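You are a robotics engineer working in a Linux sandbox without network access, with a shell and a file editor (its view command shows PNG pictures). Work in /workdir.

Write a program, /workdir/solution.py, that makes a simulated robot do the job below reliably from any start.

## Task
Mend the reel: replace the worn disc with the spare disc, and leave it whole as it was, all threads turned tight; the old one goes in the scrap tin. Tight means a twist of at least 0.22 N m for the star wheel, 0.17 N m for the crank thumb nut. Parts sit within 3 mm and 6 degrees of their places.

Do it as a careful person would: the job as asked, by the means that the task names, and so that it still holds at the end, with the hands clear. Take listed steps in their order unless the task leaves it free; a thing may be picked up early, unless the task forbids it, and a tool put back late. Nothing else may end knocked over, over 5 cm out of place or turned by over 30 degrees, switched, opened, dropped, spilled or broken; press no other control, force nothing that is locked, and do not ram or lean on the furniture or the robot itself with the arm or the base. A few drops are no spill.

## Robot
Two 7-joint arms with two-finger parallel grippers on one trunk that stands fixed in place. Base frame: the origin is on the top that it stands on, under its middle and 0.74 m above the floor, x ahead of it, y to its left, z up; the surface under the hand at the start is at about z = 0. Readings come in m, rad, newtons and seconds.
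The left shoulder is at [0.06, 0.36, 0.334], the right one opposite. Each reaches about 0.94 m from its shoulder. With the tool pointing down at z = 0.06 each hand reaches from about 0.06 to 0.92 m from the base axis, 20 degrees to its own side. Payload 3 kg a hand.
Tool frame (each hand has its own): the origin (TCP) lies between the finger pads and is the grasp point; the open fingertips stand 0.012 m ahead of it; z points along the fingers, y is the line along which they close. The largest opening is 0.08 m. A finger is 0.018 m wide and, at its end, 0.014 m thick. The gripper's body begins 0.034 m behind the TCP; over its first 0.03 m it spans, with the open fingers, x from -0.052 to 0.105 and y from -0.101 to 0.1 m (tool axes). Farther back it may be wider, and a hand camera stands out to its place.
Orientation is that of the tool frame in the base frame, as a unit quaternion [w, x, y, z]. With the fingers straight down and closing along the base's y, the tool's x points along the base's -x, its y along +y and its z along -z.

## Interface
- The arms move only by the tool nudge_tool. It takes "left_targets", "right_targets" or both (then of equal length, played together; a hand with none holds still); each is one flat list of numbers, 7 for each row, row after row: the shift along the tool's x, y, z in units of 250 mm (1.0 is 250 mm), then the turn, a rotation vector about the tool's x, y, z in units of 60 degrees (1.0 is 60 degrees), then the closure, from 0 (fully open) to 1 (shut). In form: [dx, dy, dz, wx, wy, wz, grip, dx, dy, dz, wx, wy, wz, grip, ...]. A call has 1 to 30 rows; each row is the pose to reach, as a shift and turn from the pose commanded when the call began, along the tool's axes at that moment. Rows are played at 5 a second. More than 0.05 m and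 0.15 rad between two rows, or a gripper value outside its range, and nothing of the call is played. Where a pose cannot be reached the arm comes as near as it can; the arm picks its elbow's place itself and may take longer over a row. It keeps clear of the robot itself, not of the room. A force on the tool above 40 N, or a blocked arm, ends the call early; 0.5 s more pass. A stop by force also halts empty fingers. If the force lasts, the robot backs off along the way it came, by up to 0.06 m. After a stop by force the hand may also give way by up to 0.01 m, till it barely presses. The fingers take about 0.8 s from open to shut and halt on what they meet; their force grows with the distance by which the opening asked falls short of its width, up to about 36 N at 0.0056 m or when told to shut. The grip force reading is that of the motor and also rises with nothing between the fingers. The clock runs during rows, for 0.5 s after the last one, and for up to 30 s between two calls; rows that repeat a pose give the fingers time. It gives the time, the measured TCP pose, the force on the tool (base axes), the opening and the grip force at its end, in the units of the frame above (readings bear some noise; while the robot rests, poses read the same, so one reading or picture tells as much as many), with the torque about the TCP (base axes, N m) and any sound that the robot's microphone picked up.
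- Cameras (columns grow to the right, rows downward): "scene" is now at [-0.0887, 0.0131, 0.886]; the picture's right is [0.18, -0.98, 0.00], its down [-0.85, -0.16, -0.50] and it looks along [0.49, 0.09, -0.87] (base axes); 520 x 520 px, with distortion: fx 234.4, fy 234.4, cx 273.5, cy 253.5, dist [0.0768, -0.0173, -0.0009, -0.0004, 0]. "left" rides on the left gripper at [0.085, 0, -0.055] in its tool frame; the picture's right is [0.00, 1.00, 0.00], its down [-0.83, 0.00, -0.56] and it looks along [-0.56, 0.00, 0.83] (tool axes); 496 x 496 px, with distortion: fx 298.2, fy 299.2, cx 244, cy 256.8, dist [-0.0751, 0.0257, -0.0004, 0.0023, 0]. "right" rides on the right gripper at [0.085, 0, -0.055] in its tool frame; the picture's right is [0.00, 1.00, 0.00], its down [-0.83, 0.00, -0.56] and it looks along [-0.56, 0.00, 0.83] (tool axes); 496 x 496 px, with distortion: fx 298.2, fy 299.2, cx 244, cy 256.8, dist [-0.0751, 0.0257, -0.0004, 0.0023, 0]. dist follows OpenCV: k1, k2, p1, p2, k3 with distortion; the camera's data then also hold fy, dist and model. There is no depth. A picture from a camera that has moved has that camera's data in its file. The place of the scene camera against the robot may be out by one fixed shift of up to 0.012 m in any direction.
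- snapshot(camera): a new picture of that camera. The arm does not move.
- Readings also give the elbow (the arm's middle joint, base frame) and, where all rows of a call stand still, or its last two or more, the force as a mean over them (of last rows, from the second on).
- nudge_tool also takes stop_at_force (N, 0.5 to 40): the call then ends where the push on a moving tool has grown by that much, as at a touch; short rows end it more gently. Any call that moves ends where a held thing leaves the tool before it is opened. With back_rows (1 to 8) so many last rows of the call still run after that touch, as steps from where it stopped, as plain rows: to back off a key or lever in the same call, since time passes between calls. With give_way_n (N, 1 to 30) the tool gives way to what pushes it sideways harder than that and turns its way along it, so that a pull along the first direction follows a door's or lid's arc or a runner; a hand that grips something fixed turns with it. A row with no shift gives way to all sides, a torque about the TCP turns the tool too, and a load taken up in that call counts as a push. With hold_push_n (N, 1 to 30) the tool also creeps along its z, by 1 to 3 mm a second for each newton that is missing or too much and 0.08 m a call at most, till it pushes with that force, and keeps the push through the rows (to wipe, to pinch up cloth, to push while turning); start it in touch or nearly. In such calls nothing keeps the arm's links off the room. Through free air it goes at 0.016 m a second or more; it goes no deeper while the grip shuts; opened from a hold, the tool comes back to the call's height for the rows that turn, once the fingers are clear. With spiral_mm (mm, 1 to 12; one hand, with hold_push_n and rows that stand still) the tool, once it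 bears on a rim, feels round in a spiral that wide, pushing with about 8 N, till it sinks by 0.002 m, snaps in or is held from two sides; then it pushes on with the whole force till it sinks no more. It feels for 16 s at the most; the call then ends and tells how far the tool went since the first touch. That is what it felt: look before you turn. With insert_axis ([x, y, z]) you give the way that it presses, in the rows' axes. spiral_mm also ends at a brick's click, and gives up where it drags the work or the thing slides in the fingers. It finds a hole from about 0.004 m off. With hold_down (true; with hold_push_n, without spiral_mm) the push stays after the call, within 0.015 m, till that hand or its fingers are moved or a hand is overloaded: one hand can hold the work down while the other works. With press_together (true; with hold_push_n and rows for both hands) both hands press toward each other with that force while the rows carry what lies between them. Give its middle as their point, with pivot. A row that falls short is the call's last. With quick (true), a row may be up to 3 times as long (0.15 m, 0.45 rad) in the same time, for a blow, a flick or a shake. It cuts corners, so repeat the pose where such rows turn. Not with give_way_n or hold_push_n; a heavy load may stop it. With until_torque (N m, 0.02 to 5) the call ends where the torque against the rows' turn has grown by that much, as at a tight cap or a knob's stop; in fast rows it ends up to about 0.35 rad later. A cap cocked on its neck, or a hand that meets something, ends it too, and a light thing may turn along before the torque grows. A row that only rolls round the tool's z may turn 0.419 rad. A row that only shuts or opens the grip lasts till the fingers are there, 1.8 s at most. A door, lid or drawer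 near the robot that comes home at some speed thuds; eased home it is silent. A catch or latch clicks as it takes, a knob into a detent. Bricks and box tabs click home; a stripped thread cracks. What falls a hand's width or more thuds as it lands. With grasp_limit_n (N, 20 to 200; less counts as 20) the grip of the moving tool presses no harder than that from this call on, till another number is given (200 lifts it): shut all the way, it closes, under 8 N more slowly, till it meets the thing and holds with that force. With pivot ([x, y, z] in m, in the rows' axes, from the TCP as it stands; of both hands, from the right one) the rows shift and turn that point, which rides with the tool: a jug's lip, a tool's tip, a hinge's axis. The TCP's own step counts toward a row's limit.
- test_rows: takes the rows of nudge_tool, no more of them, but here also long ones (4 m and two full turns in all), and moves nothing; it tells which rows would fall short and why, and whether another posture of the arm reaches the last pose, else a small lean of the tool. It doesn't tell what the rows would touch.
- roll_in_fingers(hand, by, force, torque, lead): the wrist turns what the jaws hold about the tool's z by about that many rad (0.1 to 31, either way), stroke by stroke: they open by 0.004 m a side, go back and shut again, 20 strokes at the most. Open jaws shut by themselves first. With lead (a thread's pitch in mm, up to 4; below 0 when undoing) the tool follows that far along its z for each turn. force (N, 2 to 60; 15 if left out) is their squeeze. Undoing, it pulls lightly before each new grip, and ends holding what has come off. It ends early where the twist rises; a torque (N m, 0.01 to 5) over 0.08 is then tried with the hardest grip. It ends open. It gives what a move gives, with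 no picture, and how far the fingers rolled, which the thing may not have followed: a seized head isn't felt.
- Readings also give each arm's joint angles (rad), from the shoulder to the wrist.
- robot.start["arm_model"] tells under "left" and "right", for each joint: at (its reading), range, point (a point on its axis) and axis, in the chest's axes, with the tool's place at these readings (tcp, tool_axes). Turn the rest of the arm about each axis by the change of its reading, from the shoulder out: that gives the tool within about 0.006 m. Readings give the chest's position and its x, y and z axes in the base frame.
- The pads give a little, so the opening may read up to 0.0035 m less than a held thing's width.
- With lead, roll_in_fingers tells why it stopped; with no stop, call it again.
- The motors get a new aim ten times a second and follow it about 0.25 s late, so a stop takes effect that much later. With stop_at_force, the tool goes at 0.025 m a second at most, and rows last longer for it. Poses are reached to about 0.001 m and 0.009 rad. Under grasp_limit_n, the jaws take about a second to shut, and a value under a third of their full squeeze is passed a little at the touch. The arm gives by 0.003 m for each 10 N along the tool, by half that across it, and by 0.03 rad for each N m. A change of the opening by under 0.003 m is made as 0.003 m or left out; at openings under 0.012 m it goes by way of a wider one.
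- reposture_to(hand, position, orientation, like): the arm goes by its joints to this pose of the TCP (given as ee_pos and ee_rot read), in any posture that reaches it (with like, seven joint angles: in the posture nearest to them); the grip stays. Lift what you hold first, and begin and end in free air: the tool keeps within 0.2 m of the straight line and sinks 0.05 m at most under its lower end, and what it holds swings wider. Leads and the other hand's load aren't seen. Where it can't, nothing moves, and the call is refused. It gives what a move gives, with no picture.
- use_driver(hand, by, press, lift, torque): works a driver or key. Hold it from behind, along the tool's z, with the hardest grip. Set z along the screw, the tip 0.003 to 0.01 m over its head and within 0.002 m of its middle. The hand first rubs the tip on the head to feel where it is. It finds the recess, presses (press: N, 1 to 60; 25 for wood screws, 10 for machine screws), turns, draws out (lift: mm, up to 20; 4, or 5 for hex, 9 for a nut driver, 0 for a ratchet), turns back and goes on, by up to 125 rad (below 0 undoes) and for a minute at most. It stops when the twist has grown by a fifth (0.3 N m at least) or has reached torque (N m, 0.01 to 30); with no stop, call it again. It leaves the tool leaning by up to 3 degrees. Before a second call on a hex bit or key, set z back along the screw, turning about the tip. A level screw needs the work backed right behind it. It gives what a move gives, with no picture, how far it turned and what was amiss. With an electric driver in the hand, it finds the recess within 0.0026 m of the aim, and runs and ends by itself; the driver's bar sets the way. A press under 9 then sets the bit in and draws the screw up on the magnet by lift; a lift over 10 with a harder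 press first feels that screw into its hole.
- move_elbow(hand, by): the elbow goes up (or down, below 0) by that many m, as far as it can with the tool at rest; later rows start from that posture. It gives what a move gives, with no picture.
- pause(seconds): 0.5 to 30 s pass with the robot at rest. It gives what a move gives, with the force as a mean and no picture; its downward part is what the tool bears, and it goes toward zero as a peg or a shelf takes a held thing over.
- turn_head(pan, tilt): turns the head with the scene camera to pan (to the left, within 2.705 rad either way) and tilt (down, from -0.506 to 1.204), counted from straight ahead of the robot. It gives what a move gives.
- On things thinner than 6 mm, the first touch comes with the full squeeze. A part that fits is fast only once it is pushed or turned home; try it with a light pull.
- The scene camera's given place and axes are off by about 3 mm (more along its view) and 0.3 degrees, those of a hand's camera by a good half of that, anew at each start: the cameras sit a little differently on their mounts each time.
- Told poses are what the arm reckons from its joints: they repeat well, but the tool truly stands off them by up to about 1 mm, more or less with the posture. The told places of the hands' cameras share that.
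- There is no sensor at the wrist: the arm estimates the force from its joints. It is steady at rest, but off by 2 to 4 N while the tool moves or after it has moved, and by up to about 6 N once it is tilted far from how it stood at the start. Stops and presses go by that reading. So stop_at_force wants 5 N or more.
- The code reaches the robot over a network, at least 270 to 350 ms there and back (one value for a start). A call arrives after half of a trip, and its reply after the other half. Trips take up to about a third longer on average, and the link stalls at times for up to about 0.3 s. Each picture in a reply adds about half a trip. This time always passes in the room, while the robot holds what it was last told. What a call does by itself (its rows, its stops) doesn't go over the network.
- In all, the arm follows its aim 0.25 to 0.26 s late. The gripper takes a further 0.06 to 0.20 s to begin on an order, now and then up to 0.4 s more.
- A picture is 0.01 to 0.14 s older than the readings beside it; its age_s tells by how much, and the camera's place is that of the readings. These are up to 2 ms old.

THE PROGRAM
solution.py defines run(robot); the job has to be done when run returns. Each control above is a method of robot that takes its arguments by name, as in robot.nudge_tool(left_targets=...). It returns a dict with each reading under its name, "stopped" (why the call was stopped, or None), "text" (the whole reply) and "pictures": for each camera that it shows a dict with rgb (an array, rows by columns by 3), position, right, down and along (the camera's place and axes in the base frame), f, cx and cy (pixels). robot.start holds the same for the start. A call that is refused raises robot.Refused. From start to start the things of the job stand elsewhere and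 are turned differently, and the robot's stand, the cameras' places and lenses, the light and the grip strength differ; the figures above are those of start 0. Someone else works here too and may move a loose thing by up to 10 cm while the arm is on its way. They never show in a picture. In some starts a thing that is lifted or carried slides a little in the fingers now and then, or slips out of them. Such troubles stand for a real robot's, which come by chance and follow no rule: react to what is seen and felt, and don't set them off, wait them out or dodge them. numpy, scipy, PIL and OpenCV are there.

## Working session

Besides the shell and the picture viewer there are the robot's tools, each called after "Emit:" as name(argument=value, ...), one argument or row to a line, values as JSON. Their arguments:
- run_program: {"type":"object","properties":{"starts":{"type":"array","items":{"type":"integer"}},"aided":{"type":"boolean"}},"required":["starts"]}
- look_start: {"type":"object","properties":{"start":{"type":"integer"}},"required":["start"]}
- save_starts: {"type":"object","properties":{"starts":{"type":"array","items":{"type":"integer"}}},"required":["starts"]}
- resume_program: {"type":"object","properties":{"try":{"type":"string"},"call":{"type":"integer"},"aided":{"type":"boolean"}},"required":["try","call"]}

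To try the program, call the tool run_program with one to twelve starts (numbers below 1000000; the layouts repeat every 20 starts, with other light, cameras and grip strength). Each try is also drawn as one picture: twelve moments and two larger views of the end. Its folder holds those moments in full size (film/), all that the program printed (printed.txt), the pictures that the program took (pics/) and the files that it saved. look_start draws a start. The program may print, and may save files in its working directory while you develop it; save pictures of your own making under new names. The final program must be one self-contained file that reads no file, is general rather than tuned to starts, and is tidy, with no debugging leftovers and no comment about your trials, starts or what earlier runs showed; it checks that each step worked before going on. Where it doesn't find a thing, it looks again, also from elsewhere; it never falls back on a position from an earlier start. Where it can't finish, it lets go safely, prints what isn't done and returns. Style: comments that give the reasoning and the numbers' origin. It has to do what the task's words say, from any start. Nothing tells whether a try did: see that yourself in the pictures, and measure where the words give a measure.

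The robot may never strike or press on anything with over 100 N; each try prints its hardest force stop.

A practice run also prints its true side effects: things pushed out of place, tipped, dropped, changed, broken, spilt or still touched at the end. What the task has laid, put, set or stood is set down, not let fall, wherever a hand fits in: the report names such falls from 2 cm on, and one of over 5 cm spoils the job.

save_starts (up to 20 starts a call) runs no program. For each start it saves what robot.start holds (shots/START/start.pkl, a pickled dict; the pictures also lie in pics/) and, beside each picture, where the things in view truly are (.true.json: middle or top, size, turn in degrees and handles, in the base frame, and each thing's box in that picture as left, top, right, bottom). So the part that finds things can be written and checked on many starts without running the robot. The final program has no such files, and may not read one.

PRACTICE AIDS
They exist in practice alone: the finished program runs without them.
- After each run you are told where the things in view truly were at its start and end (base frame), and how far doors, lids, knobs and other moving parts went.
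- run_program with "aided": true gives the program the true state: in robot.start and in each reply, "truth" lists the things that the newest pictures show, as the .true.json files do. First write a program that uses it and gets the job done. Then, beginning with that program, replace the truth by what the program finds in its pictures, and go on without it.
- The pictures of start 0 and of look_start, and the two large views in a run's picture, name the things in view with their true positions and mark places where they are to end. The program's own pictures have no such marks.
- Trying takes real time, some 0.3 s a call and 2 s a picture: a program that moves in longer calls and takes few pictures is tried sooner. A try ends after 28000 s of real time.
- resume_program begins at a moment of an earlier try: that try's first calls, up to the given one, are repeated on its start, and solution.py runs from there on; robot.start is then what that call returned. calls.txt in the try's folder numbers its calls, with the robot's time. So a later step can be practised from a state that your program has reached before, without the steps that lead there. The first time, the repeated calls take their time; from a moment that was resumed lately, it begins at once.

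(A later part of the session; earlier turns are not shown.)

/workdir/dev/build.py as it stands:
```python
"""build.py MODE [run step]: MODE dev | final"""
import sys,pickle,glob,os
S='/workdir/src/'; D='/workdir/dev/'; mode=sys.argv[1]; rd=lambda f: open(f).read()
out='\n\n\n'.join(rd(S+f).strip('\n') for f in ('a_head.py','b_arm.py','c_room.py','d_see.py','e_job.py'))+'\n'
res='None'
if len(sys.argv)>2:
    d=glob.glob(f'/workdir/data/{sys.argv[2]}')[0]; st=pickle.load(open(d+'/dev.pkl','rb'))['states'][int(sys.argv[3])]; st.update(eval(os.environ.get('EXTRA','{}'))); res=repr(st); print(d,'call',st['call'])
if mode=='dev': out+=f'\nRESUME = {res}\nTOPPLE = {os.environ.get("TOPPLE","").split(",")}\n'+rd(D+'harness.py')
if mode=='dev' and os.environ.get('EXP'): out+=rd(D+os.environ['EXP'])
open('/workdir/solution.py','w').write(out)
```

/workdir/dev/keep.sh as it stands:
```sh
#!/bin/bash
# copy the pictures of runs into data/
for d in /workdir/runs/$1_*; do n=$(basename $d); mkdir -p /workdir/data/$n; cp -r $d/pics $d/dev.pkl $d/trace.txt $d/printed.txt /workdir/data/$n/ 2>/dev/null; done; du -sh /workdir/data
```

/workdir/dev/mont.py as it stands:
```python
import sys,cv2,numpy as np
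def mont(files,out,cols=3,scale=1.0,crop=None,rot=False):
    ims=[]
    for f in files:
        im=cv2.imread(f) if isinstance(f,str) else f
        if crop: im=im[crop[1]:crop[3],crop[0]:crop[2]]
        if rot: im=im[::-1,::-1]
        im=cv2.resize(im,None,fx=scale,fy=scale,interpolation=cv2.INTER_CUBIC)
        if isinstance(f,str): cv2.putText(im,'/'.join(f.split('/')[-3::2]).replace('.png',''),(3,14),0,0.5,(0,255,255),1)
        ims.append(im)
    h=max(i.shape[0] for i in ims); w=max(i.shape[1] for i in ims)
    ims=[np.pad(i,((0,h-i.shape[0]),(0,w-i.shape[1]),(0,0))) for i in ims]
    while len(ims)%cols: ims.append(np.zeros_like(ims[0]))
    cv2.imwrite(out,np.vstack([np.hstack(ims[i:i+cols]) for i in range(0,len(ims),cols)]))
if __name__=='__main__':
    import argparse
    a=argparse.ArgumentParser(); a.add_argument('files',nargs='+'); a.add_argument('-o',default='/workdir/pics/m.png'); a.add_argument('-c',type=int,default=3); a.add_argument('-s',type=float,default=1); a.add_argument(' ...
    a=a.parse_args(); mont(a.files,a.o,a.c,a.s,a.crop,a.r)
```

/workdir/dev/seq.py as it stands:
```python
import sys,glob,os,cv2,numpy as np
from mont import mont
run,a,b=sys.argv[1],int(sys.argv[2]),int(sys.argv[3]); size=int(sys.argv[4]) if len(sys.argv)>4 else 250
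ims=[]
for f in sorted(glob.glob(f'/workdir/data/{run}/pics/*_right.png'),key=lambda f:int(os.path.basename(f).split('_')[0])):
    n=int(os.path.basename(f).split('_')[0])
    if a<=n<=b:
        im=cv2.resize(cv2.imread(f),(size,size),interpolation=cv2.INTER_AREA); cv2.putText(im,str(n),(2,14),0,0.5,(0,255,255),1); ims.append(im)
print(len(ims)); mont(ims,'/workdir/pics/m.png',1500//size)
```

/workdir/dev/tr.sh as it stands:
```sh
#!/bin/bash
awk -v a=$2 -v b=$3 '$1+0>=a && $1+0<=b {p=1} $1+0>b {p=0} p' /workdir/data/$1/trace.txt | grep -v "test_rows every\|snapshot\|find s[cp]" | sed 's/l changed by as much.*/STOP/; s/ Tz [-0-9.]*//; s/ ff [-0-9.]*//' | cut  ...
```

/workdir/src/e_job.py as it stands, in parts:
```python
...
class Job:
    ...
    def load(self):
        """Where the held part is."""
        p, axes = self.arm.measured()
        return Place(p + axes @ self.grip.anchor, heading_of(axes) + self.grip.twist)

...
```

View /workdir/runs/056_start200/film.png

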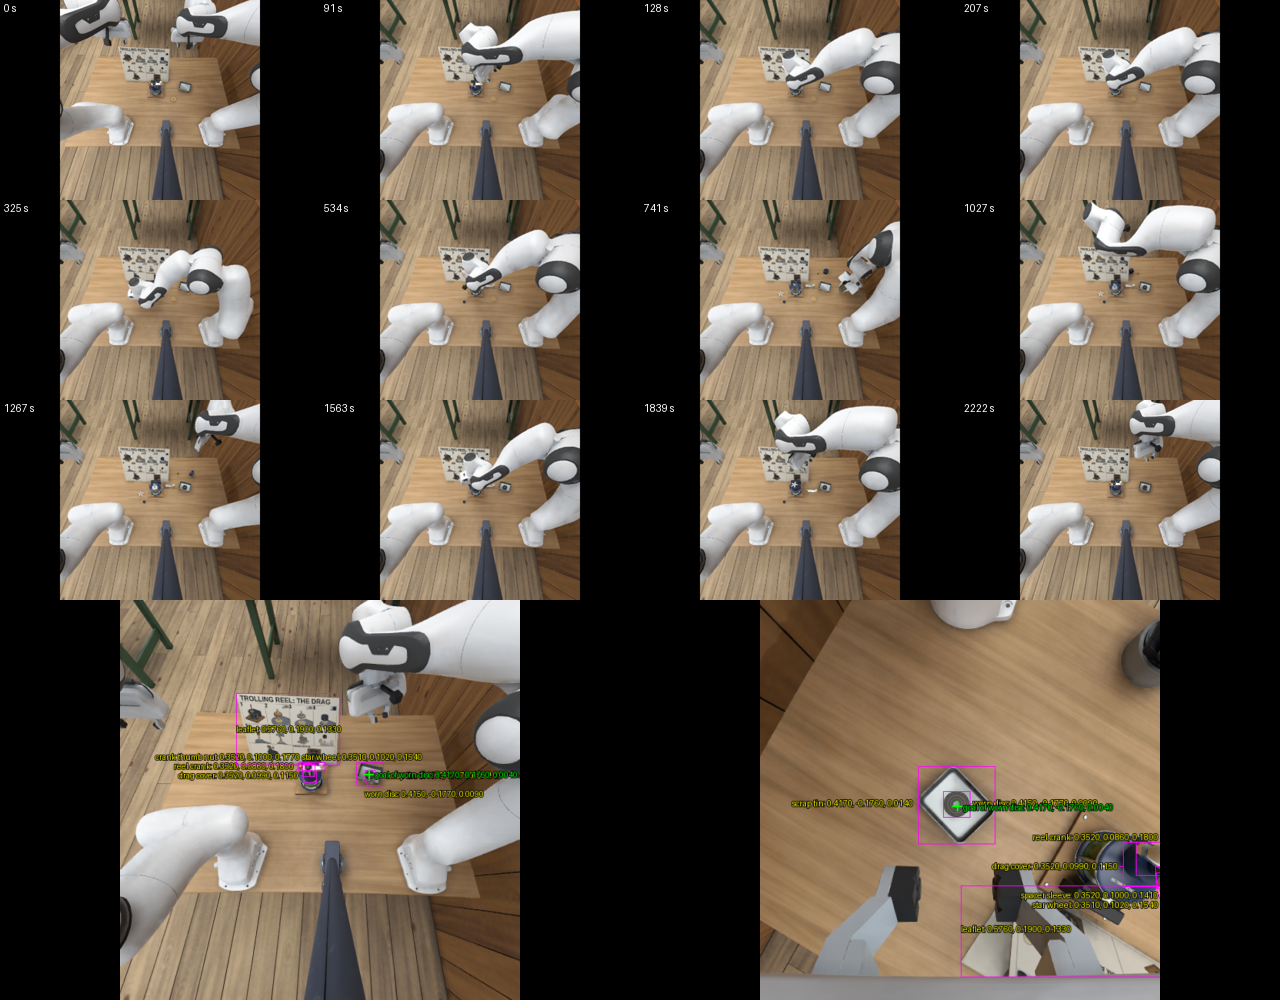

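```bash
cd /workdir/dev; ./tr.sh 056_start200 258 352 | grep -v "look_down\|rise\|thumb nut\|scrap" | cut -c1-165; python - <<'E'
import pickle
s=pickle.load(open('/workdir/data/056_start200/dev.pkl','rb'))['states']
for k,v in s.items(): 
    if 'crank' in v['places']: print(k,v['call'],[round(x,3) for x in v['places']['crank'][0]],round(v['places']['crank'][1]))
E
```

```text
    find star wheel snap 42 score 0.51 moved [0.3 0.1] 2.6 err [ 0.2 -0.4  0. ] -0.1 tilt 0
STEP 20 fit crank c258 t1655 sp0 shaft [352.23  99.55]
260 t1662 pick_up/draw_out/go_over/swing/swing p 428.0 -13.0 159.9 h 250.0 F 1.7 -2.0 2.2 w 76.2 q -0.40 0.26 1.10 2.61 0.07 0.04 -0.65  
262 t1664 get/pick_up/draw_out/jaws p 427.9 -12.8 159.9 h 250.3 F 1.6 -2.1 2.2 w 0.0  
263 t1666 get/pick_up/draw_out/move p 427.6 -12.8 80.2 h 250.0 F 2.2 -0.1 1.9 w 0.0  
264 t1673 get/pick_up/draw_out/feel p 427.8 -12.8 36.3 h 249.9 F 2.5 -0.3 1.8 w 0.0  
265 t1675 get/pick_up/draw_out/feel p 428.0 -12.9 30.4 h 249.9 F 1.7 -0.2 3.6 w 0.0 STOP
266 t1680 fit/get/pick_up/draw_out/push p 373.5 -37.9 16.8 h 249.8 F 3.1 0.6 2.6 w 0.0  
267 t1684 get/pick_up/draw_out/feel p 373.7 -37.6 66.6 h 249.9 F 1.0 0.0 1.1 w 0.0  
268 t1685 get/pick_up/draw_out/jaws p 373.8 -37.6 66.4 h 249.9 F 1.1 -0.1 1.1 w 79.6  
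TROUBLE the crank had to be brought into the open
269 t1689 recover/recover/get_clear/feel p 373.9 -38.3 126.4 h 249.9 F -0.4 0.5 1.1 w 79.6  
    likeliest crank snap 45 z 0.49 [[0.57, 0.42], [0.36, 0.31], [0.32, 0.32]] [ 0.48 -0.34] err [ 2.3 -0.5  0. ] -0.7 tilt 0
    likeliest crank snap 46 z 0.30 [[0.62], [0.29], [0.28]] [ 0.59 -0.36] err [ 1.1 -0.5  0. ] -0.2 tilt 0
STEP 21 fit crank c283 t1737 sp0 shaft [352.23  99.55]
285 t1759 pick_up/draw_out/go_over/swing/swing p 421.5 -18.3 340.0 h 59.9 F 3.1 0.3 3.2 w 79.6 q 0.89 -0.27 -0.15 2.42 0.05 0.74 -3.48  
287 t1762 get/pick_up/draw_out/jaws p 421.5 -18.1 339.8 h 59.9 F 2.9 0.4 3.3 w 0.0  
288 t1764 get/pick_up/draw_out/move p 420.9 -18.1 80.5 h 59.9 F 0.8 1.8 2.5 w 0.0  
289 t1771 get/pick_up/draw_out/feel p 421.6 -17.7 36.7 h 59.9 F 2.2 0.6 3.3 w 0.0  
290 t1775 get/pick_up/draw_out/feel p 421.8 -17.6 22.2 h 60.0 F 0.9 1.1 2.4 w 0.0 STOP
291 t1780 fit/get/pick_up/draw_out/push p 366.2 -42.3 22.1 h 59.9 F 3.9 2.7 5.4 w 0.0  
292 t1783 get/pick_up/draw_out/feel p 366.9 -42.3 70.5 h 59.9 F 3.7 0.7 1.4 w 0.0  
293 t1785 get/pick_up/draw_out/jaws p 367.1 -42.1 70.7 h 59.9 F 3.8 0.7 1.4 w 79.8  
TROUBLE the crank had to be brought into the open
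294 t1789 recover/recover/get_clear/feel p 366.6 -42.4 130.4 h 59.9 F 2.2 1.1 1.6 w 79.8  
    likeliest crank snap 49 z 0.48 [[0.57, 0.57], [0.31, 0.3], [0.3, 0.27]] [ 0.46 -0.35] err [2.  0.8 0. ] -0.3 tilt 0
    likeliest crank snap 50 z 0.30 [[0.64], [0.26], [0.19]] [ 0.58 -0.38] err [1.1 0.1 0. ] -0.4 tilt 0
STEP 22 fit crank c308 t1841 sp0 shaft [352.23  99.55]
310 t1860 pick_up/fish_out/go_over/swing/swing p 375.8 -37.6 339.9 h -79.7 F 0.9 0.0 3.9 w 79.8 q 0.81 -0.29 -0.01 2.37 -0.00 1.07 -0.95  
312 t1861 get/pick_up/fish_out/jaws p 376.0 -37.6 339.9 h -79.8 F 0.9 0.0 3.9 w 39.8  
313 t1864 get/pick_up/fish_out/move p 376.3 -37.4 64.1 h -79.9 F 2.7 1.9 3.5 w 39.8  
314 t1871 get/pick_up/fish_out/feel p 376.0 -37.5 20.4 h -79.8 F 2.7 1.5 2.2 w 39.8  
315 t1872 get/pick_up/fish_out/feel p 376.2 -37.5 14.7 h -79.8 F 3.1 1.6 1.0 w 39.8  
316 t1874 get/pick_up/fish_out/jaws p 376.1 -37.7 14.3 h -79.8 F 2.8 1.8 0.4 w 21.3  
317 t1875 pick_up/fish_out/close_on/jaws p 376.1 -37.7 14.3 h -79.8 F 2.7 1.8 0.3 w 21.3  
318 t1878 get/pick_up/fish_out/feel p 375.9 -37.7 54.7 h -79.8 F 0.8 1.6 2.3 w 21.3  
320 t1895 set_down/go_over/glide/glide p 520.0 -320.4 59.2 h 174.6 F 0.9 1.2 3.1 w 21.3  
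321 t1896 set_down/go_over/glide/glide/swing p 520.1 -320.4 59.3 h 174.7 F 0.9 1.2 3.2 w 21.3 q 0.61 0.37 -0.45 2.49 0.47 0.35 -0.16  
322 t1898 pick_up/fish_out/set_down/move p 520.0 -320.4 59.2 h 174.7 F 0.9 1.2 3.2 w 21.3  
323 t1902 fish_out/set_down/lower/touch_down p 520.1 -320.1 14.3 h 174.6 F 1.6 1.7 2.7 w 21.3 STOP
324 t1903 fish_out/set_down/let_go/jaws p 520.1 -320.0 14.2 h 174.6 F 1.8 2.0 3.3 w 40.3  
325 t1905 pick_up/fish_out/set_down/move p 519.8 -320.2 63.8 h 174.7 F 3.1 1.9 1.9 w 40.3  
    find crank snap 51 score 0.52 moved [ 0.2 -0.2] 14.6 err [-0.2 -0.2  0. ] -0.2 tilt 0
TROUBLE the crank had to be brought into the open
327 t1910 recover/recover/get_clear/feel p 520.1 -319.8 124.2 h 174.6 F 2.1 2.4 2.0 w 40.3  
    find crank snap 52 score 0.44 moved [ 1.1 -0.6] 0.0 err [ 0.9 -0.9  0. ] -0.2 tilt 0
STEP 23 fit crank c334 t1918 sp0 shaft [352.23  99.55]
335 t1922 get/pick_up/go_over/swing/swing p 521.8 -320.1 339.2 h 174.7 F 1.2 2.0 2.8 w 40.3 q 0.07 -0.26 0.01 2.33 0.00 1.06 0.18  
337 t1925 fit/get/pick_up/jaws p 521.8 -321.0 339.5 h 174.7 F 2.5 2.6 2.7 w 36.4  
338 t1927 fit/get/pick_up/move p 521.2 -320.7 63.4 h 174.7 F 2.1 3.1 2.7 w 36.4  
    find crank snap 54 score 0.54 moved [-1.4  0.6] 0.0 err [-0.5 -0.2  0. ] -0.2 tilt 0
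340 t1930 fit/get/pick_up/steer p 520.2 -320.8 48.9 h 174.7 F 2.4 3.7 2.7 w 36.4  
341 t1932 fit/get/pick_up/feel p 519.8 -320.4 13.2 h 174.7 F 2.6 3.1 1.5 w 36.4  
    find crank snap 55 score 0.50 moved [0.2 0.3] 0.0 err [-0.3  0.   0. ] -0.2 tilt 0
343 t1934 get/pick_up/close_on/jaws p 520.0 -320.4 13.5 h 174.7 F 1.9 3.2 1.7 w 21.6  
345 t1937 fit/get/pick_up/move p 519.6 -320.5 53.7 h 174.7 F 3.6 1.1 2.0 w 21.6  
347 t1945 go_to_reel/go_over/glide/glide p 352.4 99.9 203.5 h 269.8 F 4.1 1.9 3.1 w 21.6  
348 t1947 go_to_reel/go_over/glide/glide p 352.3 99.5 202.9 h 269.8 F 3.0 3.0 3.4 w 21.6  
349 t1948 go_to_reel/go_over/glide/glide/swing p 352.2 99.5 202.9 h 269.8 F 2.9 2.9 3.5 w 21.6 q 0.53 0.18 0.48 2.22 -0.12 0.76 -0.48  
350 t1949 fit/offer/move p 352.2 99.5 203.7 h 269.8 F 3.8 1.9 3.5 w 21.6  
352 t1954 fit/slide_on/lower/touch_down p 352.2 99.4 187.9 h 269.8 F 1.3 3.6 2.9 w 21.6 STOP

12 431 [0.428, -0.012, 0.0] -93
13 455 [0.429, -0.01, 0.0] -94
14 482 [0.429, -0.01, 0.0] -94
15 508 [0.428, -0.012, 0.0] -93
16 523 [0.428, -0.011, 0.0] -94
17 581 [0.428, -0.012, 0.0] -93
18 603 [0.428, -0.012, 0.0] -93
19 624 [0.428, -0.012, 0.0] -93
20 688 [0.428, -0.012, 0.0] -93
21 713 [0.422, -0.017, 0.0] -93
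22 738 [0.376, -0.037, 0.0] -94
23 764 [0.521, -0.321, 0.0] 175
24 789 [0.352, 0.1, 0.161] 270
25 918 [0.352, 0.1, 0.161] 270
```

```bash
cd /workdir/dev; python build.py final; python lint.py; cp ../solution.py final_057.py; rm -rf ../src_057; cp -r ../src ../src_057; grep -n "open(\|pickle\|truth" ../solution.py; wc -l ../solution.py; df -h /workdir | tail -1
```

```text
1797 ../solution.py
/dev/vda        252G  9.2G   73G  12% /
```

Emit:
run_program(
  starts=[232,233,234,235,236,237,238,239,240,241,242,243],
)

```text
start 232: the program ran to its end; ended at 1389 s after 624 calls; force stops 0; side effects: none; picture: runs/057_start232/film.png
truly, at the start (base frame, m): spare disc middle [0.414, 0.0, 0.005], turned -119.0 degrees; drag cover middle [0.352, 0.2, 0.115], turned -90.0 degrees; reel crank middle [0.352, 0.187, 0.18], turned -90.0 degrees; star wheel middle [0.352, 0.198, 0.154], turned -90.0 degrees; crank thumb nut middle [0.352, 0.2, 0.177], turned -90.0 degrees; troll scrap top [0.247, -0.135, 0.004], turned -29.0 degrees; leaflet middle [0.622, 0.323, 0.133], turned -97.0 degrees
truly, at the end (base frame, m): spare disc middle [0.352, 0.2, 0.101], turned -115.0 degrees; drag cover middle [0.352, 0.2, 0.115], turned -91.0 degrees; reel crank middle [0.352, 0.187, 0.18], turned -90.0 degrees; star wheel middle [0.351, 0.202, 0.154], turned 125.0 degrees; crank thumb nut middle [0.352, 0.2, 0.177], turned -29.0 degrees; worn disc middle [0.245, -0.135, 0.009], turned -7.0 degrees; troll scrap top [0.247, -0.135, 0.004], turned -29.0 degrees; scrap tin middle [0.247, -0.135, 0.014], turned -29.0 degrees
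The star wheel is tight at 0.62 N m.
The thumb nut is tight at 0.48 N m.
The reel is mended, and the worn disc is in the tin.

start 233: the program ran to its end; ended at 1422 s after 656 calls; force stops 0; side effects: none; picture: runs/057_start233/film.png
truly, at the start (base frame, m): spare disc middle [0.32, -0.103, 0.005], turned -94.0 degrees; drag cover middle [0.352, 0.1, 0.115], turned -90.0 degrees; reel crank middle [0.352, 0.087, 0.18], turned -90.0 degrees; star wheel middle [0.352, 0.098, 0.154], turned -90.0 degrees; crank thumb nut middle [0.352, 0.1, 0.177], turned -90.0 degrees; troll scrap top [0.443, -0.056, 0.004], turned 98.0 degrees; leaflet middle [0.657, 0.139, 0.133], turned -89.0 degrees; scrap tin middle [0.443, -0.056, 0.014], turned 98.0 degrees
truly, at the end (base frame, m): drag cover middle [0.352, 0.1, 0.115], turned -88.0 degrees; spacer sleeve middle [0.352, 0.1, 0.141], turned 109.0 degrees; reel crank middle [0.352, 0.087, 0.18], turned -90.0 degrees; star wheel middle [0.351, 0.102, 0.154], turned 125.0 degrees; crank thumb nut middle [0.352, 0.1, 0.177], turned -7.0 degrees; worn disc middle [0.443, -0.057, 0.009], turned -15.0 degrees; troll scrap top [0.443, -0.056, 0.004], turned 98.0 degrees; scrap tin middle [0.443, -0.056, 0.014], turned 98.0 degrees; leaflet middle [0.657, 0.139, 0.133], turned -89.0 degrees
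The star wheel is tight at 0.72 N m.
The thumb nut is tight at 0.33 N m.
The reel is mended, and the worn disc is in the tin.

start 234: the program ran to its end; ended at 1402 s after 635 calls; force stops 0; side effects: none; picture: runs/057_start234/film.png
truly, at the start (base frame, m): spare disc middle [0.745, 0.009, 0.005], turned -89.0 degrees; drag cover middle [0.55, 0.002, 0.115], turned 0.0 degrees; spacer sleeve middle [0.55, 0.002, 0.141], turned 0.0 degrees; reel crank middle [0.563, 0.002, 0.18], turned 0.0 degrees; star wheel middle [0.552, 0.002, 0.154], turned 0.0 degrees; crank thumb nut middle [0.55, 0.002, 0.177], turned 0.0 degrees; troll scrap top [0.879, -0.131, 0.004], turned 176.0 degrees; leaflet middle [0.546, 0.27, 0.133], turned -7.0 degrees
truly, at the end (base frame, m): spare disc middle [0.55, 0.002, 0.101], turned 125.0 degrees; drag cover middle [0.551, 0.002, 0.115], turned 0.0 degrees; spacer sleeve middle [0.551, 0.002, 0.141], turned -156.0 degrees; reel crank middle [0.563, 0.002, 0.18], turned 0.0 degrees; star wheel middle [0.548, 0.001, 0.154], turned -146.0 degrees; crank thumb nut middle [0.55, 0.002, 0.177], turned 72.0 degrees; worn disc middle [0.88, -0.13, 0.009], turned 112.0 degrees; troll scrap top [0.879, -0.131, 0.004], turned 176.0 degrees; scrap tin middle [0.879, -0.131, 0.014], turned 176.0 degrees
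The star wheel is tight at 0.80 N m.
The thumb nut is tight at 0.50 N m.
The reel is mended, and the worn disc is in the tin.

start 235: the program ran to its end; ended at 1471 s after 657 calls; force stops 0; side effects: none; picture: runs/057_start235/film.png
truly, at the start (base frame, m): spare disc middle [0.667, 0.029, 0.005], turned 87.0 degrees; drag cover middle [0.55, 0.002, 0.115], turned 0.0 degrees; spacer sleeve middle [0.55, 0.002, 0.141], turned 0.0 degrees; reel crank middle [0.563, 0.002, 0.18], turned 0.0 degrees; star wheel middle [0.552, 0.002, 0.154], turned 0.0 degrees; crank thumb nut middle [0.55, 0.002, 0.177], turned 0.0 degrees; troll scrap top [0.601, -0.104, 0.004], turned -156.0 degrees; leaflet middle [0.589, 0.256, 0.133], turned -16.0 degrees
truly, at the end (base frame, m): spare disc middle [0.55, 0.002, 0.101], turned -123.0 degrees; drag cover middle [0.55, 0.001, 0.115], turned 0.0 degrees; spacer sleeve middle [0.55, 0.002, 0.141], turned 6.0 degrees; reel crank middle [0.563, 0.001, 0.18], turned 0.0 degrees; star wheel middle [0.548, 0.001, 0.154], turned -147.0 degrees; crank thumb nut middle [0.55, 0.002, 0.177], turned 73.0 degrees; worn disc middle [0.601, -0.103, 0.009], turned 159.0 degrees; troll scrap top [0.601, -0.104, 0.004], turned -156.0 degrees; scrap tin middle [0.601, -0.104, 0.014], turned -156.0 degrees; leaflet middle [0.589, 0.256, 0.133], turned -16.0 degrees
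The star wheel is tight at 0.85 N m.
The thumb nut is tight at 0.52 N m.
The reel is mended, and the worn disc is in the tin.

start 236: the program ran to its end; ended at 1424 s after 646 calls; force stops 0; side effects: none; picture: runs/057_start236/film.png
truly, at the start (base frame, m): spare disc middle [0.276, 0.001, 0.005], turned -100.0 degrees; drag cover middle [0.302, 0.15, 0.115], turned -90.0 degrees; reel crank middle [0.302, 0.137, 0.18], turned -90.0 degrees; star wheel middle [0.302, 0.148, 0.154], turned -90.0 degrees; crank thumb nut middle [0.302, 0.15, 0.177], turned -90.0 degrees; troll scrap top [0.409, -0.123, 0.004], turned -114.0 degrees; leaflet middle [0.521, 0.271, 0.133], turned -87.0 degrees
truly, at the end (base frame, m): drag cover middle [0.302, 0.151, 0.115], turned 33.0 degrees; reel crank middle [0.302, 0.137, 0.18], turned -90.0 degrees; star wheel middle [0.303, 0.152, 0.154], turned 55.0 degrees; crank thumb nut middle [0.302, 0.15, 0.177], turned -14.0 degrees; worn disc middle [0.399, -0.122, 0.009], turned -82.0 degrees; troll scrap top [0.409, -0.123, 0.004], turned -114.0 degrees; scrap tin middle [0.409, -0.123, 0.014], turned -114.0 degrees
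Setback: the cover is not where it was
The star wheel is tight at 0.77 N m.
The thumb nut is tight at 0.34 N m.
The reel is mended, and the worn disc is in the tin.

start 237: the program ran to its end; ended at 1722 s after 719 calls; force stops 1, the hardest at 40 N; side effects: none; picture: runs/057_start237/film.png
truly, at the start (base frame, m): spare disc middle [0.719, -0.126, 0.005], turned 104.0 degrees; drag cover middle [0.55, 0.002, 0.115], turned 0.0 degrees; spacer sleeve middle [0.55, 0.002, 0.141], turned 0.0 degrees; reel crank middle [0.563, 0.002, 0.18], turned 0.0 degrees; star wheel middle [0.552, 0.002, 0.154], turned 0.0 degrees; crank thumb nut middle [0.55, 0.002, 0.177], turned 0.0 degrees; troll scrap top [0.713, 0.086, 0.004], turned -172.0 degrees; leaflet middle [0.53, 0.306, 0.133], turned 4.0 degrees
truly, at the end (base frame, m): spare disc middle [0.55, 0.002, 0.101], turned -41.0 degrees; drag cover middle [0.55, 0.002, 0.115], turned 58.0 degrees; spacer sleeve middle [0.55, 0.002, 0.141], turned 69.0 degrees; reel crank middle [0.563, 0.002, 0.18], turned 0.0 degrees; star wheel middle [0.551, 0.0, 0.154], turned -76.0 degrees; crank thumb nut middle [0.55, 0.002, 0.177], turned 59.0 degrees; worn disc middle [0.714, 0.086, 0.009], turned 144.0 degrees; troll scrap top [0.713, 0.086, 0.004], turned -172.0 degrees; scrap tin middle [0.713, 0.086, 0.014], turned -172.0 degrees; leaflet middle [0.53, 0.306, 0.133], turned 4.0 degrees
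Setback: the arm was stopped in row 16 (right hand): the force on the tool passed its limit at 40 N (the readings are from after the stop); the commanded pose is now the measured one
Setback: a part slipped out of the fingers
Setback: a part slipped out of the fingers
Setback: a part slipped out of the fingers
The star wheel is tight at 0.74 N m.
Setback: the crank had to be brought into the open
The thumb nut is tight at 0.47 N m.
The reel is mended, and the worn disc is in the tin.

start 238: the program ran to its end; ended at 1521 s after 713 calls; force stops 0; side effects: none; picture: runs/057_start238/film.png
truly, at the start (base frame, m): spare disc middle [0.313, -0.058, 0.005], turned 117.0 degrees; drag cover middle [0.302, 0.05, 0.115], turned -90.0 degrees; reel crank middle [0.302, 0.037, 0.18], turned -90.0 degrees; star wheel middle [0.302, 0.048, 0.154], turned -90.0 degrees; crank thumb nut middle [0.302, 0.05, 0.177], turned -90.0 degrees; troll scrap top [0.172, 0.004, 0.004], turned 115.0 degrees; leaflet middle [0.577, 0.157, 0.133], turned -106.0 degrees
truly, at the end (base frame, m): drag cover middle [0.302, 0.049, 0.115], turned -101.0 degrees; spacer sleeve middle [0.302, 0.05, 0.141], turned 7.0 degrees; reel crank middle [0.302, 0.037, 0.18], turned -90.0 degrees; star wheel middle [0.301, 0.052, 0.154], turned 126.0 degrees; crank thumb nut middle [0.302, 0.05, 0.177], turned -19.0 degrees; worn disc middle [0.184, 0.006, 0.009], turned -33.0 degrees; troll scrap top [0.172, 0.004, 0.004], turned 115.0 degrees; scrap tin middle [0.172, 0.004, 0.014], turned 115.0 degrees
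Setback: a part slipped out of the fingers
Setback: the spare disc is not where it was
Setback: the star wheel sits awry in the fingers
Setback: a part slipped out of the fingers
The star wheel is tight at 0.81 N m.
The thumb nut is tight at 0.37 N m.
The reel is mended, and the worn disc is in the tin.

start 239: the program ran to its end; ended at 1454 s after 664 calls; force stops 0; side effects: none; picture: runs/057_start239/film.png
truly, at the start (base frame, m): spare disc middle [0.425, -0.081, 0.005], turned 88.0 degrees; drag cover middle [0.352, 0.1, 0.115], turned -90.0 degrees; reel crank middle [0.352, 0.087, 0.18], turned -90.0 degrees; star wheel middle [0.352, 0.098, 0.154], turned -90.0 degrees; crank thumb nut middle [0.352, 0.1, 0.177], turned -90.0 degrees; troll scrap top [0.313, -0.13, 0.004], turned 4.0 degrees; leaflet middle [0.614, 0.1, 0.133], turned -78.0 degrees
truly, at the end (base frame, m): drag cover middle [0.352, 0.099, 0.115], turned -90.0 degrees; reel crank middle [0.352, 0.087, 0.18], turned -90.0 degrees; star wheel middle [0.353, 0.102, 0.154], turned 54.0 degrees; crank thumb nut middle [0.352, 0.1, 0.177], turned -21.0 degrees; worn disc middle [0.312, -0.132, 0.009], turned -128.0 degrees; troll scrap top [0.313, -0.13, 0.004], turned 4.0 degrees; scrap tin middle [0.313, -0.13, 0.014], turned 4.0 degrees; leaflet middle [0.614, 0.1, 0.133], turned -78.0 degrees
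Setback: the star wheel is not where it was
The star wheel is tight at 0.79 N m.
The thumb nut is tight at 0.40 N m.
The reel is mended, and the worn disc is in the tin.

start 240: the program ran to its end; ended at 1482 s after 680 calls; force stops 0; side effects: none; picture: runs/057_start240/film.png
truly, at the start (base frame, m): spare disc middle [0.291, -0.066, 0.005], turned 71.0 degrees; drag cover middle [0.352, 0.1, 0.115], turned -90.0 degrees; reel crank middle [0.352, 0.087, 0.18], turned -90.0 degrees; star wheel middle [0.352, 0.098, 0.154], turned -90.0 degrees; crank thumb nut middle [0.352, 0.1, 0.177], turned -90.0 degrees; troll scrap top [0.417, -0.176, 0.004], turned -106.0 degrees; leaflet middle [0.576, 0.19, 0.133], turned -92.0 degrees; scrap tin middle [0.417, -0.176, 0.014], turned -106.0 degrees
truly, at the end (base frame, m): drag cover middle [0.352, 0.1, 0.115], turned -90.0 degrees; spacer sleeve middle [0.352, 0.1, 0.141], turned -94.0 degrees; reel crank middle [0.352, 0.087, 0.18], turned -90.0 degrees; star wheel middle [0.351, 0.102, 0.154], turned 117.0 degrees; crank thumb nut middle [0.352, 0.1, 0.177], turned -19.0 degrees; worn disc middle [0.408, -0.173, 0.009], turned 142.0 degrees; troll scrap top [0.417, -0.176, 0.004], turned -106.0 degrees; scrap tin middle [0.417, -0.176, 0.014], turned -106.0 degrees; leaflet middle [0.576, 0.19, 0.133], turned -92.0 degrees
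Setback: a part slipped out of the fingers
The star wheel is tight at 0.56 N m.
The thumb nut is tight at 0.63 N m.
The reel is mended, and the worn disc is in the tin.

start 241: the program ran to its end; ended at 1474 s after 656 calls; force stops 0; side effects: none; picture: runs/057_start241/film.png
truly, at the start (base frame, m): spare disc middle [0.777, -0.142, 0.005], turned -66.0 degrees; drag cover middle [0.55, 0.002, 0.115], turned 0.0 degrees; spacer sleeve middle [0.55, 0.002, 0.141], turned 0.0 degrees; reel crank middle [0.563, 0.002, 0.18], turned 0.0 degrees; star wheel middle [0.552, 0.002, 0.154], turned 0.0 degrees; crank thumb nut middle [0.55, 0.002, 0.177], turned 0.0 degrees; troll scrap top [0.703, 0.055, 0.004], turned -143.0 degrees; leaflet middle [0.547, 0.297, 0.133], turned -3.0 degrees
truly, at the end (base frame, m): spare disc middle [0.55, 0.002, 0.101], turned -91.0 degrees; drag cover middle [0.551, 0.002, 0.115], turned 10.0 degrees; spacer sleeve middle [0.55, 0.002, 0.141], turned -134.0 degrees; reel crank middle [0.563, 0.002, 0.18], turned 0.0 degrees; star wheel middle [0.548, 0.001, 0.154], turned -147.0 degrees; crank thumb nut middle [0.55, 0.002, 0.177], turned 86.0 degrees; worn disc middle [0.697, 0.062, 0.009], turned 176.0 degrees; troll scrap top [0.703, 0.055, 0.004], turned -143.0 degrees; scrap tin middle [0.703, 0.055, 0.014], turned -143.0 degrees; leaflet middle [0.547, 0.297, 0.133], turned -3.0 degrees
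Setback: a part slipped out of the fingers
The star wheel is tight at 0.61 N m.
The thumb nut is tight at 0.35 N m.
The reel is mended, and the worn disc is in the tin.

start 242: the program ran to its end; ended at 1390 s after 619 calls; force stops 0; side effects: none; picture: runs/057_start242/film.png
truly, at the start (base frame, m): spare disc middle [0.554, -0.118, 0.005], turned -75.0 degrees; drag cover middle [0.55, 0.002, 0.115], turned 0.0 degrees; spacer sleeve middle [0.55, 0.002, 0.141], turned 0.0 degrees; reel crank middle [0.563, 0.002, 0.18], turned 0.0 degrees; star wheel middle [0.552, 0.002, 0.154], turned 0.0 degrees; crank thumb nut middle [0.55, 0.002, 0.177], turned 0.0 degrees; troll scrap top [0.753, -0.048, 0.004], turned 172.0 degrees; leaflet middle [0.465, 0.312, 0.133], turned 3.0 degrees
truly, at the end (base frame, m): drag cover middle [0.55, 0.002, 0.115], turned 50.0 degrees; spacer sleeve middle [0.55, 0.002, 0.141], turned 160.0 degrees; reel crank middle [0.563, 0.002, 0.18], turned 0.0 degrees; star wheel middle [0.548, 0.001, 0.154], turned -145.0 degrees; crank thumb nut middle [0.55, 0.002, 0.177], turned 68.0 degrees; worn disc middle [0.754, -0.039, 0.009], turned 137.0 degrees; troll scrap top [0.753, -0.048, 0.004], turned 172.0 degrees; scrap tin middle [0.753, -0.048, 0.014], turned 172.0 degrees; leaflet middle [0.465, 0.312, 0.133], turned 3.0 degrees
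The star wheel is tight at 0.86 N m.
The thumb nut is tight at 0.50 N m.
The reel is mended, and the worn disc is in the tin.

start 243: the program ran to its end; ended at 1348 s after 628 calls; force stops 0; side effects: none; picture: runs/057_start243/film.png
truly, at the start (base frame, m): spare disc middle [0.207, -0.069, 0.005], turned 92.0 degrees; drag cover middle [0.352, 0.1, 0.115], turned -90.0 degrees; reel crank middle [0.352, 0.087, 0.18], turned -90.0 degrees; star wheel middle [0.352, 0.098, 0.154], turned -90.0 degrees; crank thumb nut middle [0.352, 0.1, 0.177], turned -90.0 degrees; troll scrap top [0.406, -0.123, 0.004], turned -111.0 degrees; leaflet middle [0.619, -0.011, 0.133], turned -99.0 degrees; scrap tin middle [0.406, -0.123, 0.014], turned -111.0 degrees
truly, at the end (base frame, m): drag cover middle [0.352, 0.099, 0.115], turned -89.0 degrees; spacer sleeve middle [0.352, 0.1, 0.141], turned -6.0 degrees; reel crank middle [0.352, 0.087, 0.18], turned -90.0 degrees; star wheel middle [0.351, 0.102, 0.154], turned 126.0 degrees; crank thumb nut middle [0.352, 0.1, 0.177], turned -4.0 degrees; worn disc middle [0.414, -0.127, 0.009], turned -42.0 degrees; troll scrap top [0.406, -0.123, 0.004], turned -111.0 degrees; leaflet middle [0.619, -0.011, 0.133], turned -99.0 degrees; scrap tin middle [0.406, -0.123, 0.014], turned -111.0 degrees
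The star wheel is tight at 0.54 N m.
The thumb nut is tight at 0.40 N m.
The reel is mended, and the worn disc is in the tin.
```

```bash
cd /workdir/dev; ./keep.sh 057; ls ../runs/057_start237; head -5 ../runs/057_start237/calls.txt; grep -n -i "stop\|limit" ../runs/057_start237/calls.txt | grep -v stop_at | head; ls ../runs/057_start237/pics | head -40
```

```text
2.9G	/workdir/data
calls.txt
film
film.png
pics
printed.txt
solution.py
1 2.8 s nudge_tool
2 3.2 s snapshot
3 21.7 s reposture_to
4 22.1 s test_rows
5 22.5 s snapshot
000_left.json
000_left.png
000_right.json
000_right.png
000_scene.json
000_scene.png
002_right.json
002_right.png
006_right.json
006_right.png
010_right.json
010_right.png
015_right.json
015_right.png
022_right.json
022_right.png
027_right.json
027_right.png
032_right.json
032_right.png
037_right.json
037_right.png
042_right.json
042_right.png
175_right.json
175_right.png
191_right.json
191_right.png
195_right.json
195_right.png
198_right.json
198_right.png
207_right.json
207_right.png
216_right.json
216_right.png
219_right.json
219_right.png
222_right.json
222_right.png
```

```bash
cd /workdir/dev; python - <<'E'
import cv2,glob,numpy as np
from mont import mont
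ims=[]
for d in sorted(glob.glob('/workdir/runs/057_*')):
    fs=sorted(glob.glob(d+'/pics/*_right.png'),key=lambda f:int(f.split('/')[-1].split('_')[0]))
    for f in (fs[-3],fs[-1]):
        im=cv2.resize(cv2.imread(f),(250,250),interpolation=cv2.INTER_AREA); cv2.putText(im,d[-3:],(2,14),0,0.5,(0,255,255),1); ims.append(im)
mont(ims,'/workdir/pics/m.png',6)
E
```

```text
(no output)
```

View /workdir/pics/m.png

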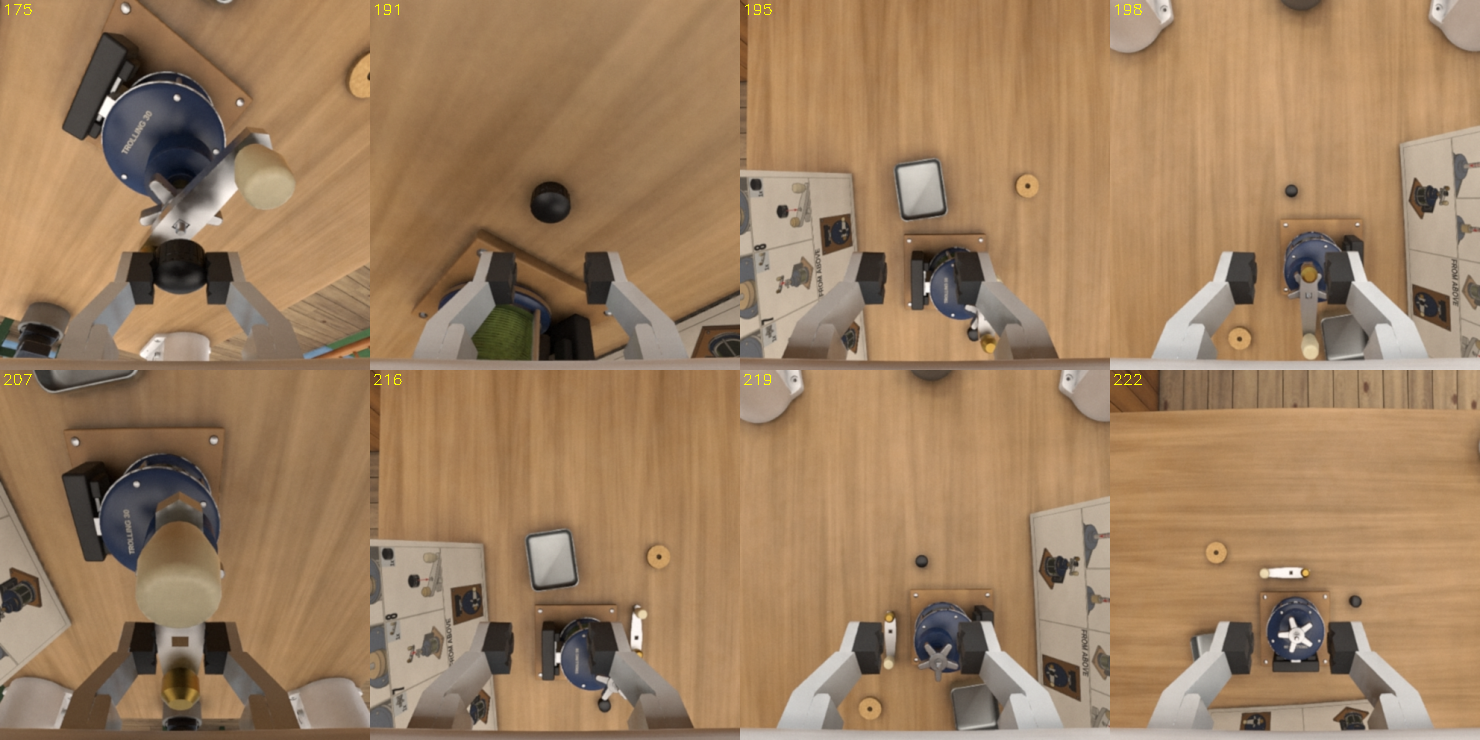

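```bash
cd /workdir/dev; sed -n 168,200p ../runs/057_start237/calls.txt | tr '\n' ';'; echo; python - <<'E'
import json
for n in (175,191,195,198,207):
    j=json.load(open(f'/workdir/runs/057_start237/pics/{n}_right.json')); print(n,j['position'],j['along'])
E
python seq.py 057_start237 170 222 370; ls ../runs | grep -v 057 | tail; ls ../data | grep "207\|217"; cat ../data/053_start207/printed.txt | head -20;  cat ../data/054_start207/printed.txt | head -20
```

```text
168 362.9 s nudge_tool;169 364.6 s nudge_tool;170 367.9 s nudge_tool;171 369.4 s nudge_tool;172 371.8 s nudge_tool;173 372.2 s snapshot;174 376.5 s test_rows;175 379.0 s nudge_tool;176 380.6 s nudge_tool;177 384.5 s nudge_tool;178 386.6 s nudge_tool;179 388.4 s reposture_to;180 388.9 s test_rows;181 389.3 s snapshot;182 394.4 s reposture_to;183 394.8 s test_rows;184 395.3 s snapshot;185 398.7 s reposture_to;186 399.1 s test_rows;187 399.6 s snapshot;188 431.0 s reposture_to;189 431.4 s test_rows;190 433.3 s nudge_tool;191 433.8 s snapshot;192 449.0 s nudge_tool;193 452.7 s reposture_to;194 453.1 s test_rows;195 455.0 s nudge_tool;196 455.4 s snapshot;197 457.7 s nudge_tool;198 459.1 s reposture_to;199 459.5 s test_rows;200 461.4 s nudge_tool;
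175 [0.6196, 0.051, 0.2602] [-0.456, -0.3314, -0.826]
191 [0.3538, -0.0736, 0.1201] [0.4333, 0.3607, -0.8258]
195 [0.7119, 0.0842, 0.4404] [-0.0064, -0.0012, -1.0]
198 [0.4203, -0.0191, 0.4401] [0.0014, 0.0024, -1.0]
207 [0.6352, 0.0004, 0.2588] [-0.5634, -0.0006, -0.8263]
8
055_start209
055_start212
055_start213
055_start214
055_start215
055_start216
055_start217
055_start218
055_start219
056_start200
051_start207
055_start217cat: ../data/053_start207/printed.txt: No such file or directory
cat: ../data/054_start207/printed.txt: No such file or directory
```

View /workdir/pics/m.png

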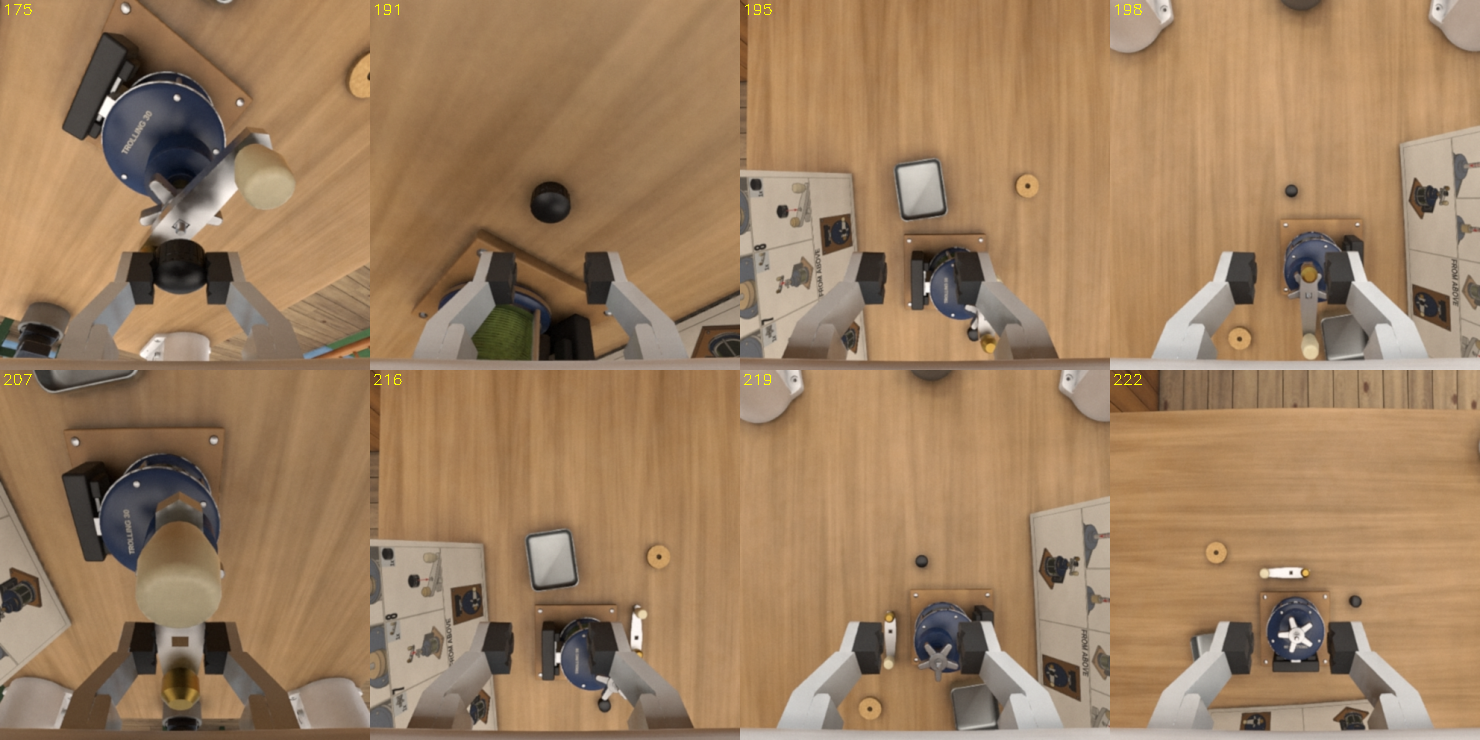

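```bash
cd /workdir/dev; sed -n 136,166p ../runs/057_start237/calls.txt | tr '\n' ';'; echo; cat ../runs/053_start207/printed.txt | head -30;  cat ../runs/054_start207/printed.txt | head -40; cat x3.py; grep -n "Setback" ../runs/051_start207/printed.txt
```

```text
136 296.3 s nudge_tool;137 297.6 s nudge_tool;138 300.2 s nudge_tool;139 301.5 s nudge_tool;140 304.2 s nudge_tool;141 305.5 s nudge_tool;142 306.7 s nudge_tool;143 308.3 s nudge_tool;144 308.7 s snapshot;145 310.3 s test_rows;146 316.6 s nudge_tool;147 317.8 s reposture_to;148 319.0 s nudge_tool;149 323.0 s nudge_tool;150 326.9 s nudge_tool;151 328.0 s test_rows;152 331.5 s nudge_tool;153 332.7 s reposture_to;154 333.9 s nudge_tool;155 338.2 s nudge_tool;156 339.5 s nudge_tool;157 341.0 s nudge_tool;158 341.5 s snapshot;159 344.4 s nudge_tool;160 348.5 s reposture_to;161 348.9 s test_rows;162 349.3 s snapshot;163 354.4 s reposture_to;164 354.7 s test_rows;165 355.1 s snapshot;166 360.6 s reposture_to;
{'stopped': 'stopped in row 17 (right hand): the force on the tool passed its limit at 40 N (the readings are from after the stop); the commanded pose is now the measured one', 't': 311.8, 'right_ee_pos': [0.4805, -0.0598, 0.0149], 'right_ee_rot': [0.002, -0.173, 0.985, 0.001], 'right_force': [0.4, -0.9, 0.3], 'right_torque': [0.2, 0.02, 0.18], 'right_opening': 0.024, 'right_finger_force': 41.7, 'right_joint angles': [0.794, 0.548, -0.14, 2.288, 0.243, 0.314, 0.098], 'right_elbow': [0.232, -0.2012, 0.5611], "right joints allow a turn about the tool's z of": [2.618, -4.712]}
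1.5 5 stopped in row 16 (right hand): the force on the tool changed by as much as was asked; the commanded pose now lies on the row's line, as far along as the tool got [0.4801, -0.0599, 0.015] [-1.1, -1.4, 0.2]
1.5 5 stopped in row 16 (right hand): the force on the tool changed by as much as was asked; the commanded pose now lies on the row's line, as far along as the tool got [0.4802, -0.0596, 0.0147] [0.0, -2.6, 1.6]
1.5 5 stopped in row 16 (right hand): the force on the tool changed by as much as was asked; the commanded pose now lies on the row's line, as far along as the tool got [0.4801, -0.0599, 0.0148] [-1.7, -0.8, 0.8]
1.5 5 stopped in row 16 (right hand): the force on the tool changed by as much as was asked; the commanded pose now lies on the row's line, as far along as the tool got [0.4805, -0.0598, 0.015] [-0.2, 0.0, -0.8]
1.5 3 stopped in row 16 (right hand): the force on the tool changed by as much as was asked; the commanded pose now lies on the row's line, as far along as the tool got [0.4803, -0.0603, 0.0146] [0.0, -0.9, 0.2]
1.5 3 None [0.4805, -0.0601, 0.015] [0.8, -1.8, 4.2]
1.5 2 None [0.4803, -0.0599, 0.0147] [2.2, -0.4, 2.0]
1.5 2 stopped in row 15 (right hand): the force on the tool changed by as much as was asked; the commanded pose now lies on the row's line, as far along as the tool got [0.4803, -0.0599, 0.0147] [0.5, 0.4, 1.9]
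1 5 stopped in row 18 (right hand): the force on the tool changed by as much as was asked; the commanded pose now lies on the row's line, as far along as the tool got [0.4802, -0.0603, 0.015] [0.7, -3.1, 1.5]
1 5 stopped in row 19 (right hand): the force on the tool changed by as much as was asked; the commanded pose now lies on the row's line, as far along as the tool got [0.4804, -0.0601, 0.015] [-1.6, -1.3, 0.7]
1 3 stopped in row 18 (right hand): the force on the tool changed by as much as was asked; the commanded pose now lies on the row's line, as far along as the tool got [0.4807, -0.0598, 0.015] [0.7, -0.7, 1.5]
def run(robot):
    arm = Arm.__new__(Arm); arm.robot, arm.side, arm.reply, arm.closure = robot, 'right', robot.start, 1.0; arm.p, arm.axes = arm.measured(); top = arm.p.copy(); z = top[2] - 0.045
    for step, under in ((1.5, 5), (1.5, 5), (1.5, 5), (1.5, 5), (1.5, 3), (1.5, 3), (1.5, 2), (1.5, 2), (1, 5), (1, 5), (1, 3)):
        near = np.r_[arm.p[:2], z + 5 * MM]
        try: arm.play(arm.line(near, 4 * MM) + arm.line(np.r_[near[:2], z - under * MM], step * MM, near), stop_at_force=5)
        except Trouble as t: pass
        print(step, under, arm.reply['stopped'], arm.read('ee_pos'), arm.read('force'))
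        arm.move(top)
1:Setback: the arm was stopped in row 17 (right hand): the force on the tool passed its limit at 40 N (the readings are from after the stop); the commanded pose is now the measured one
```

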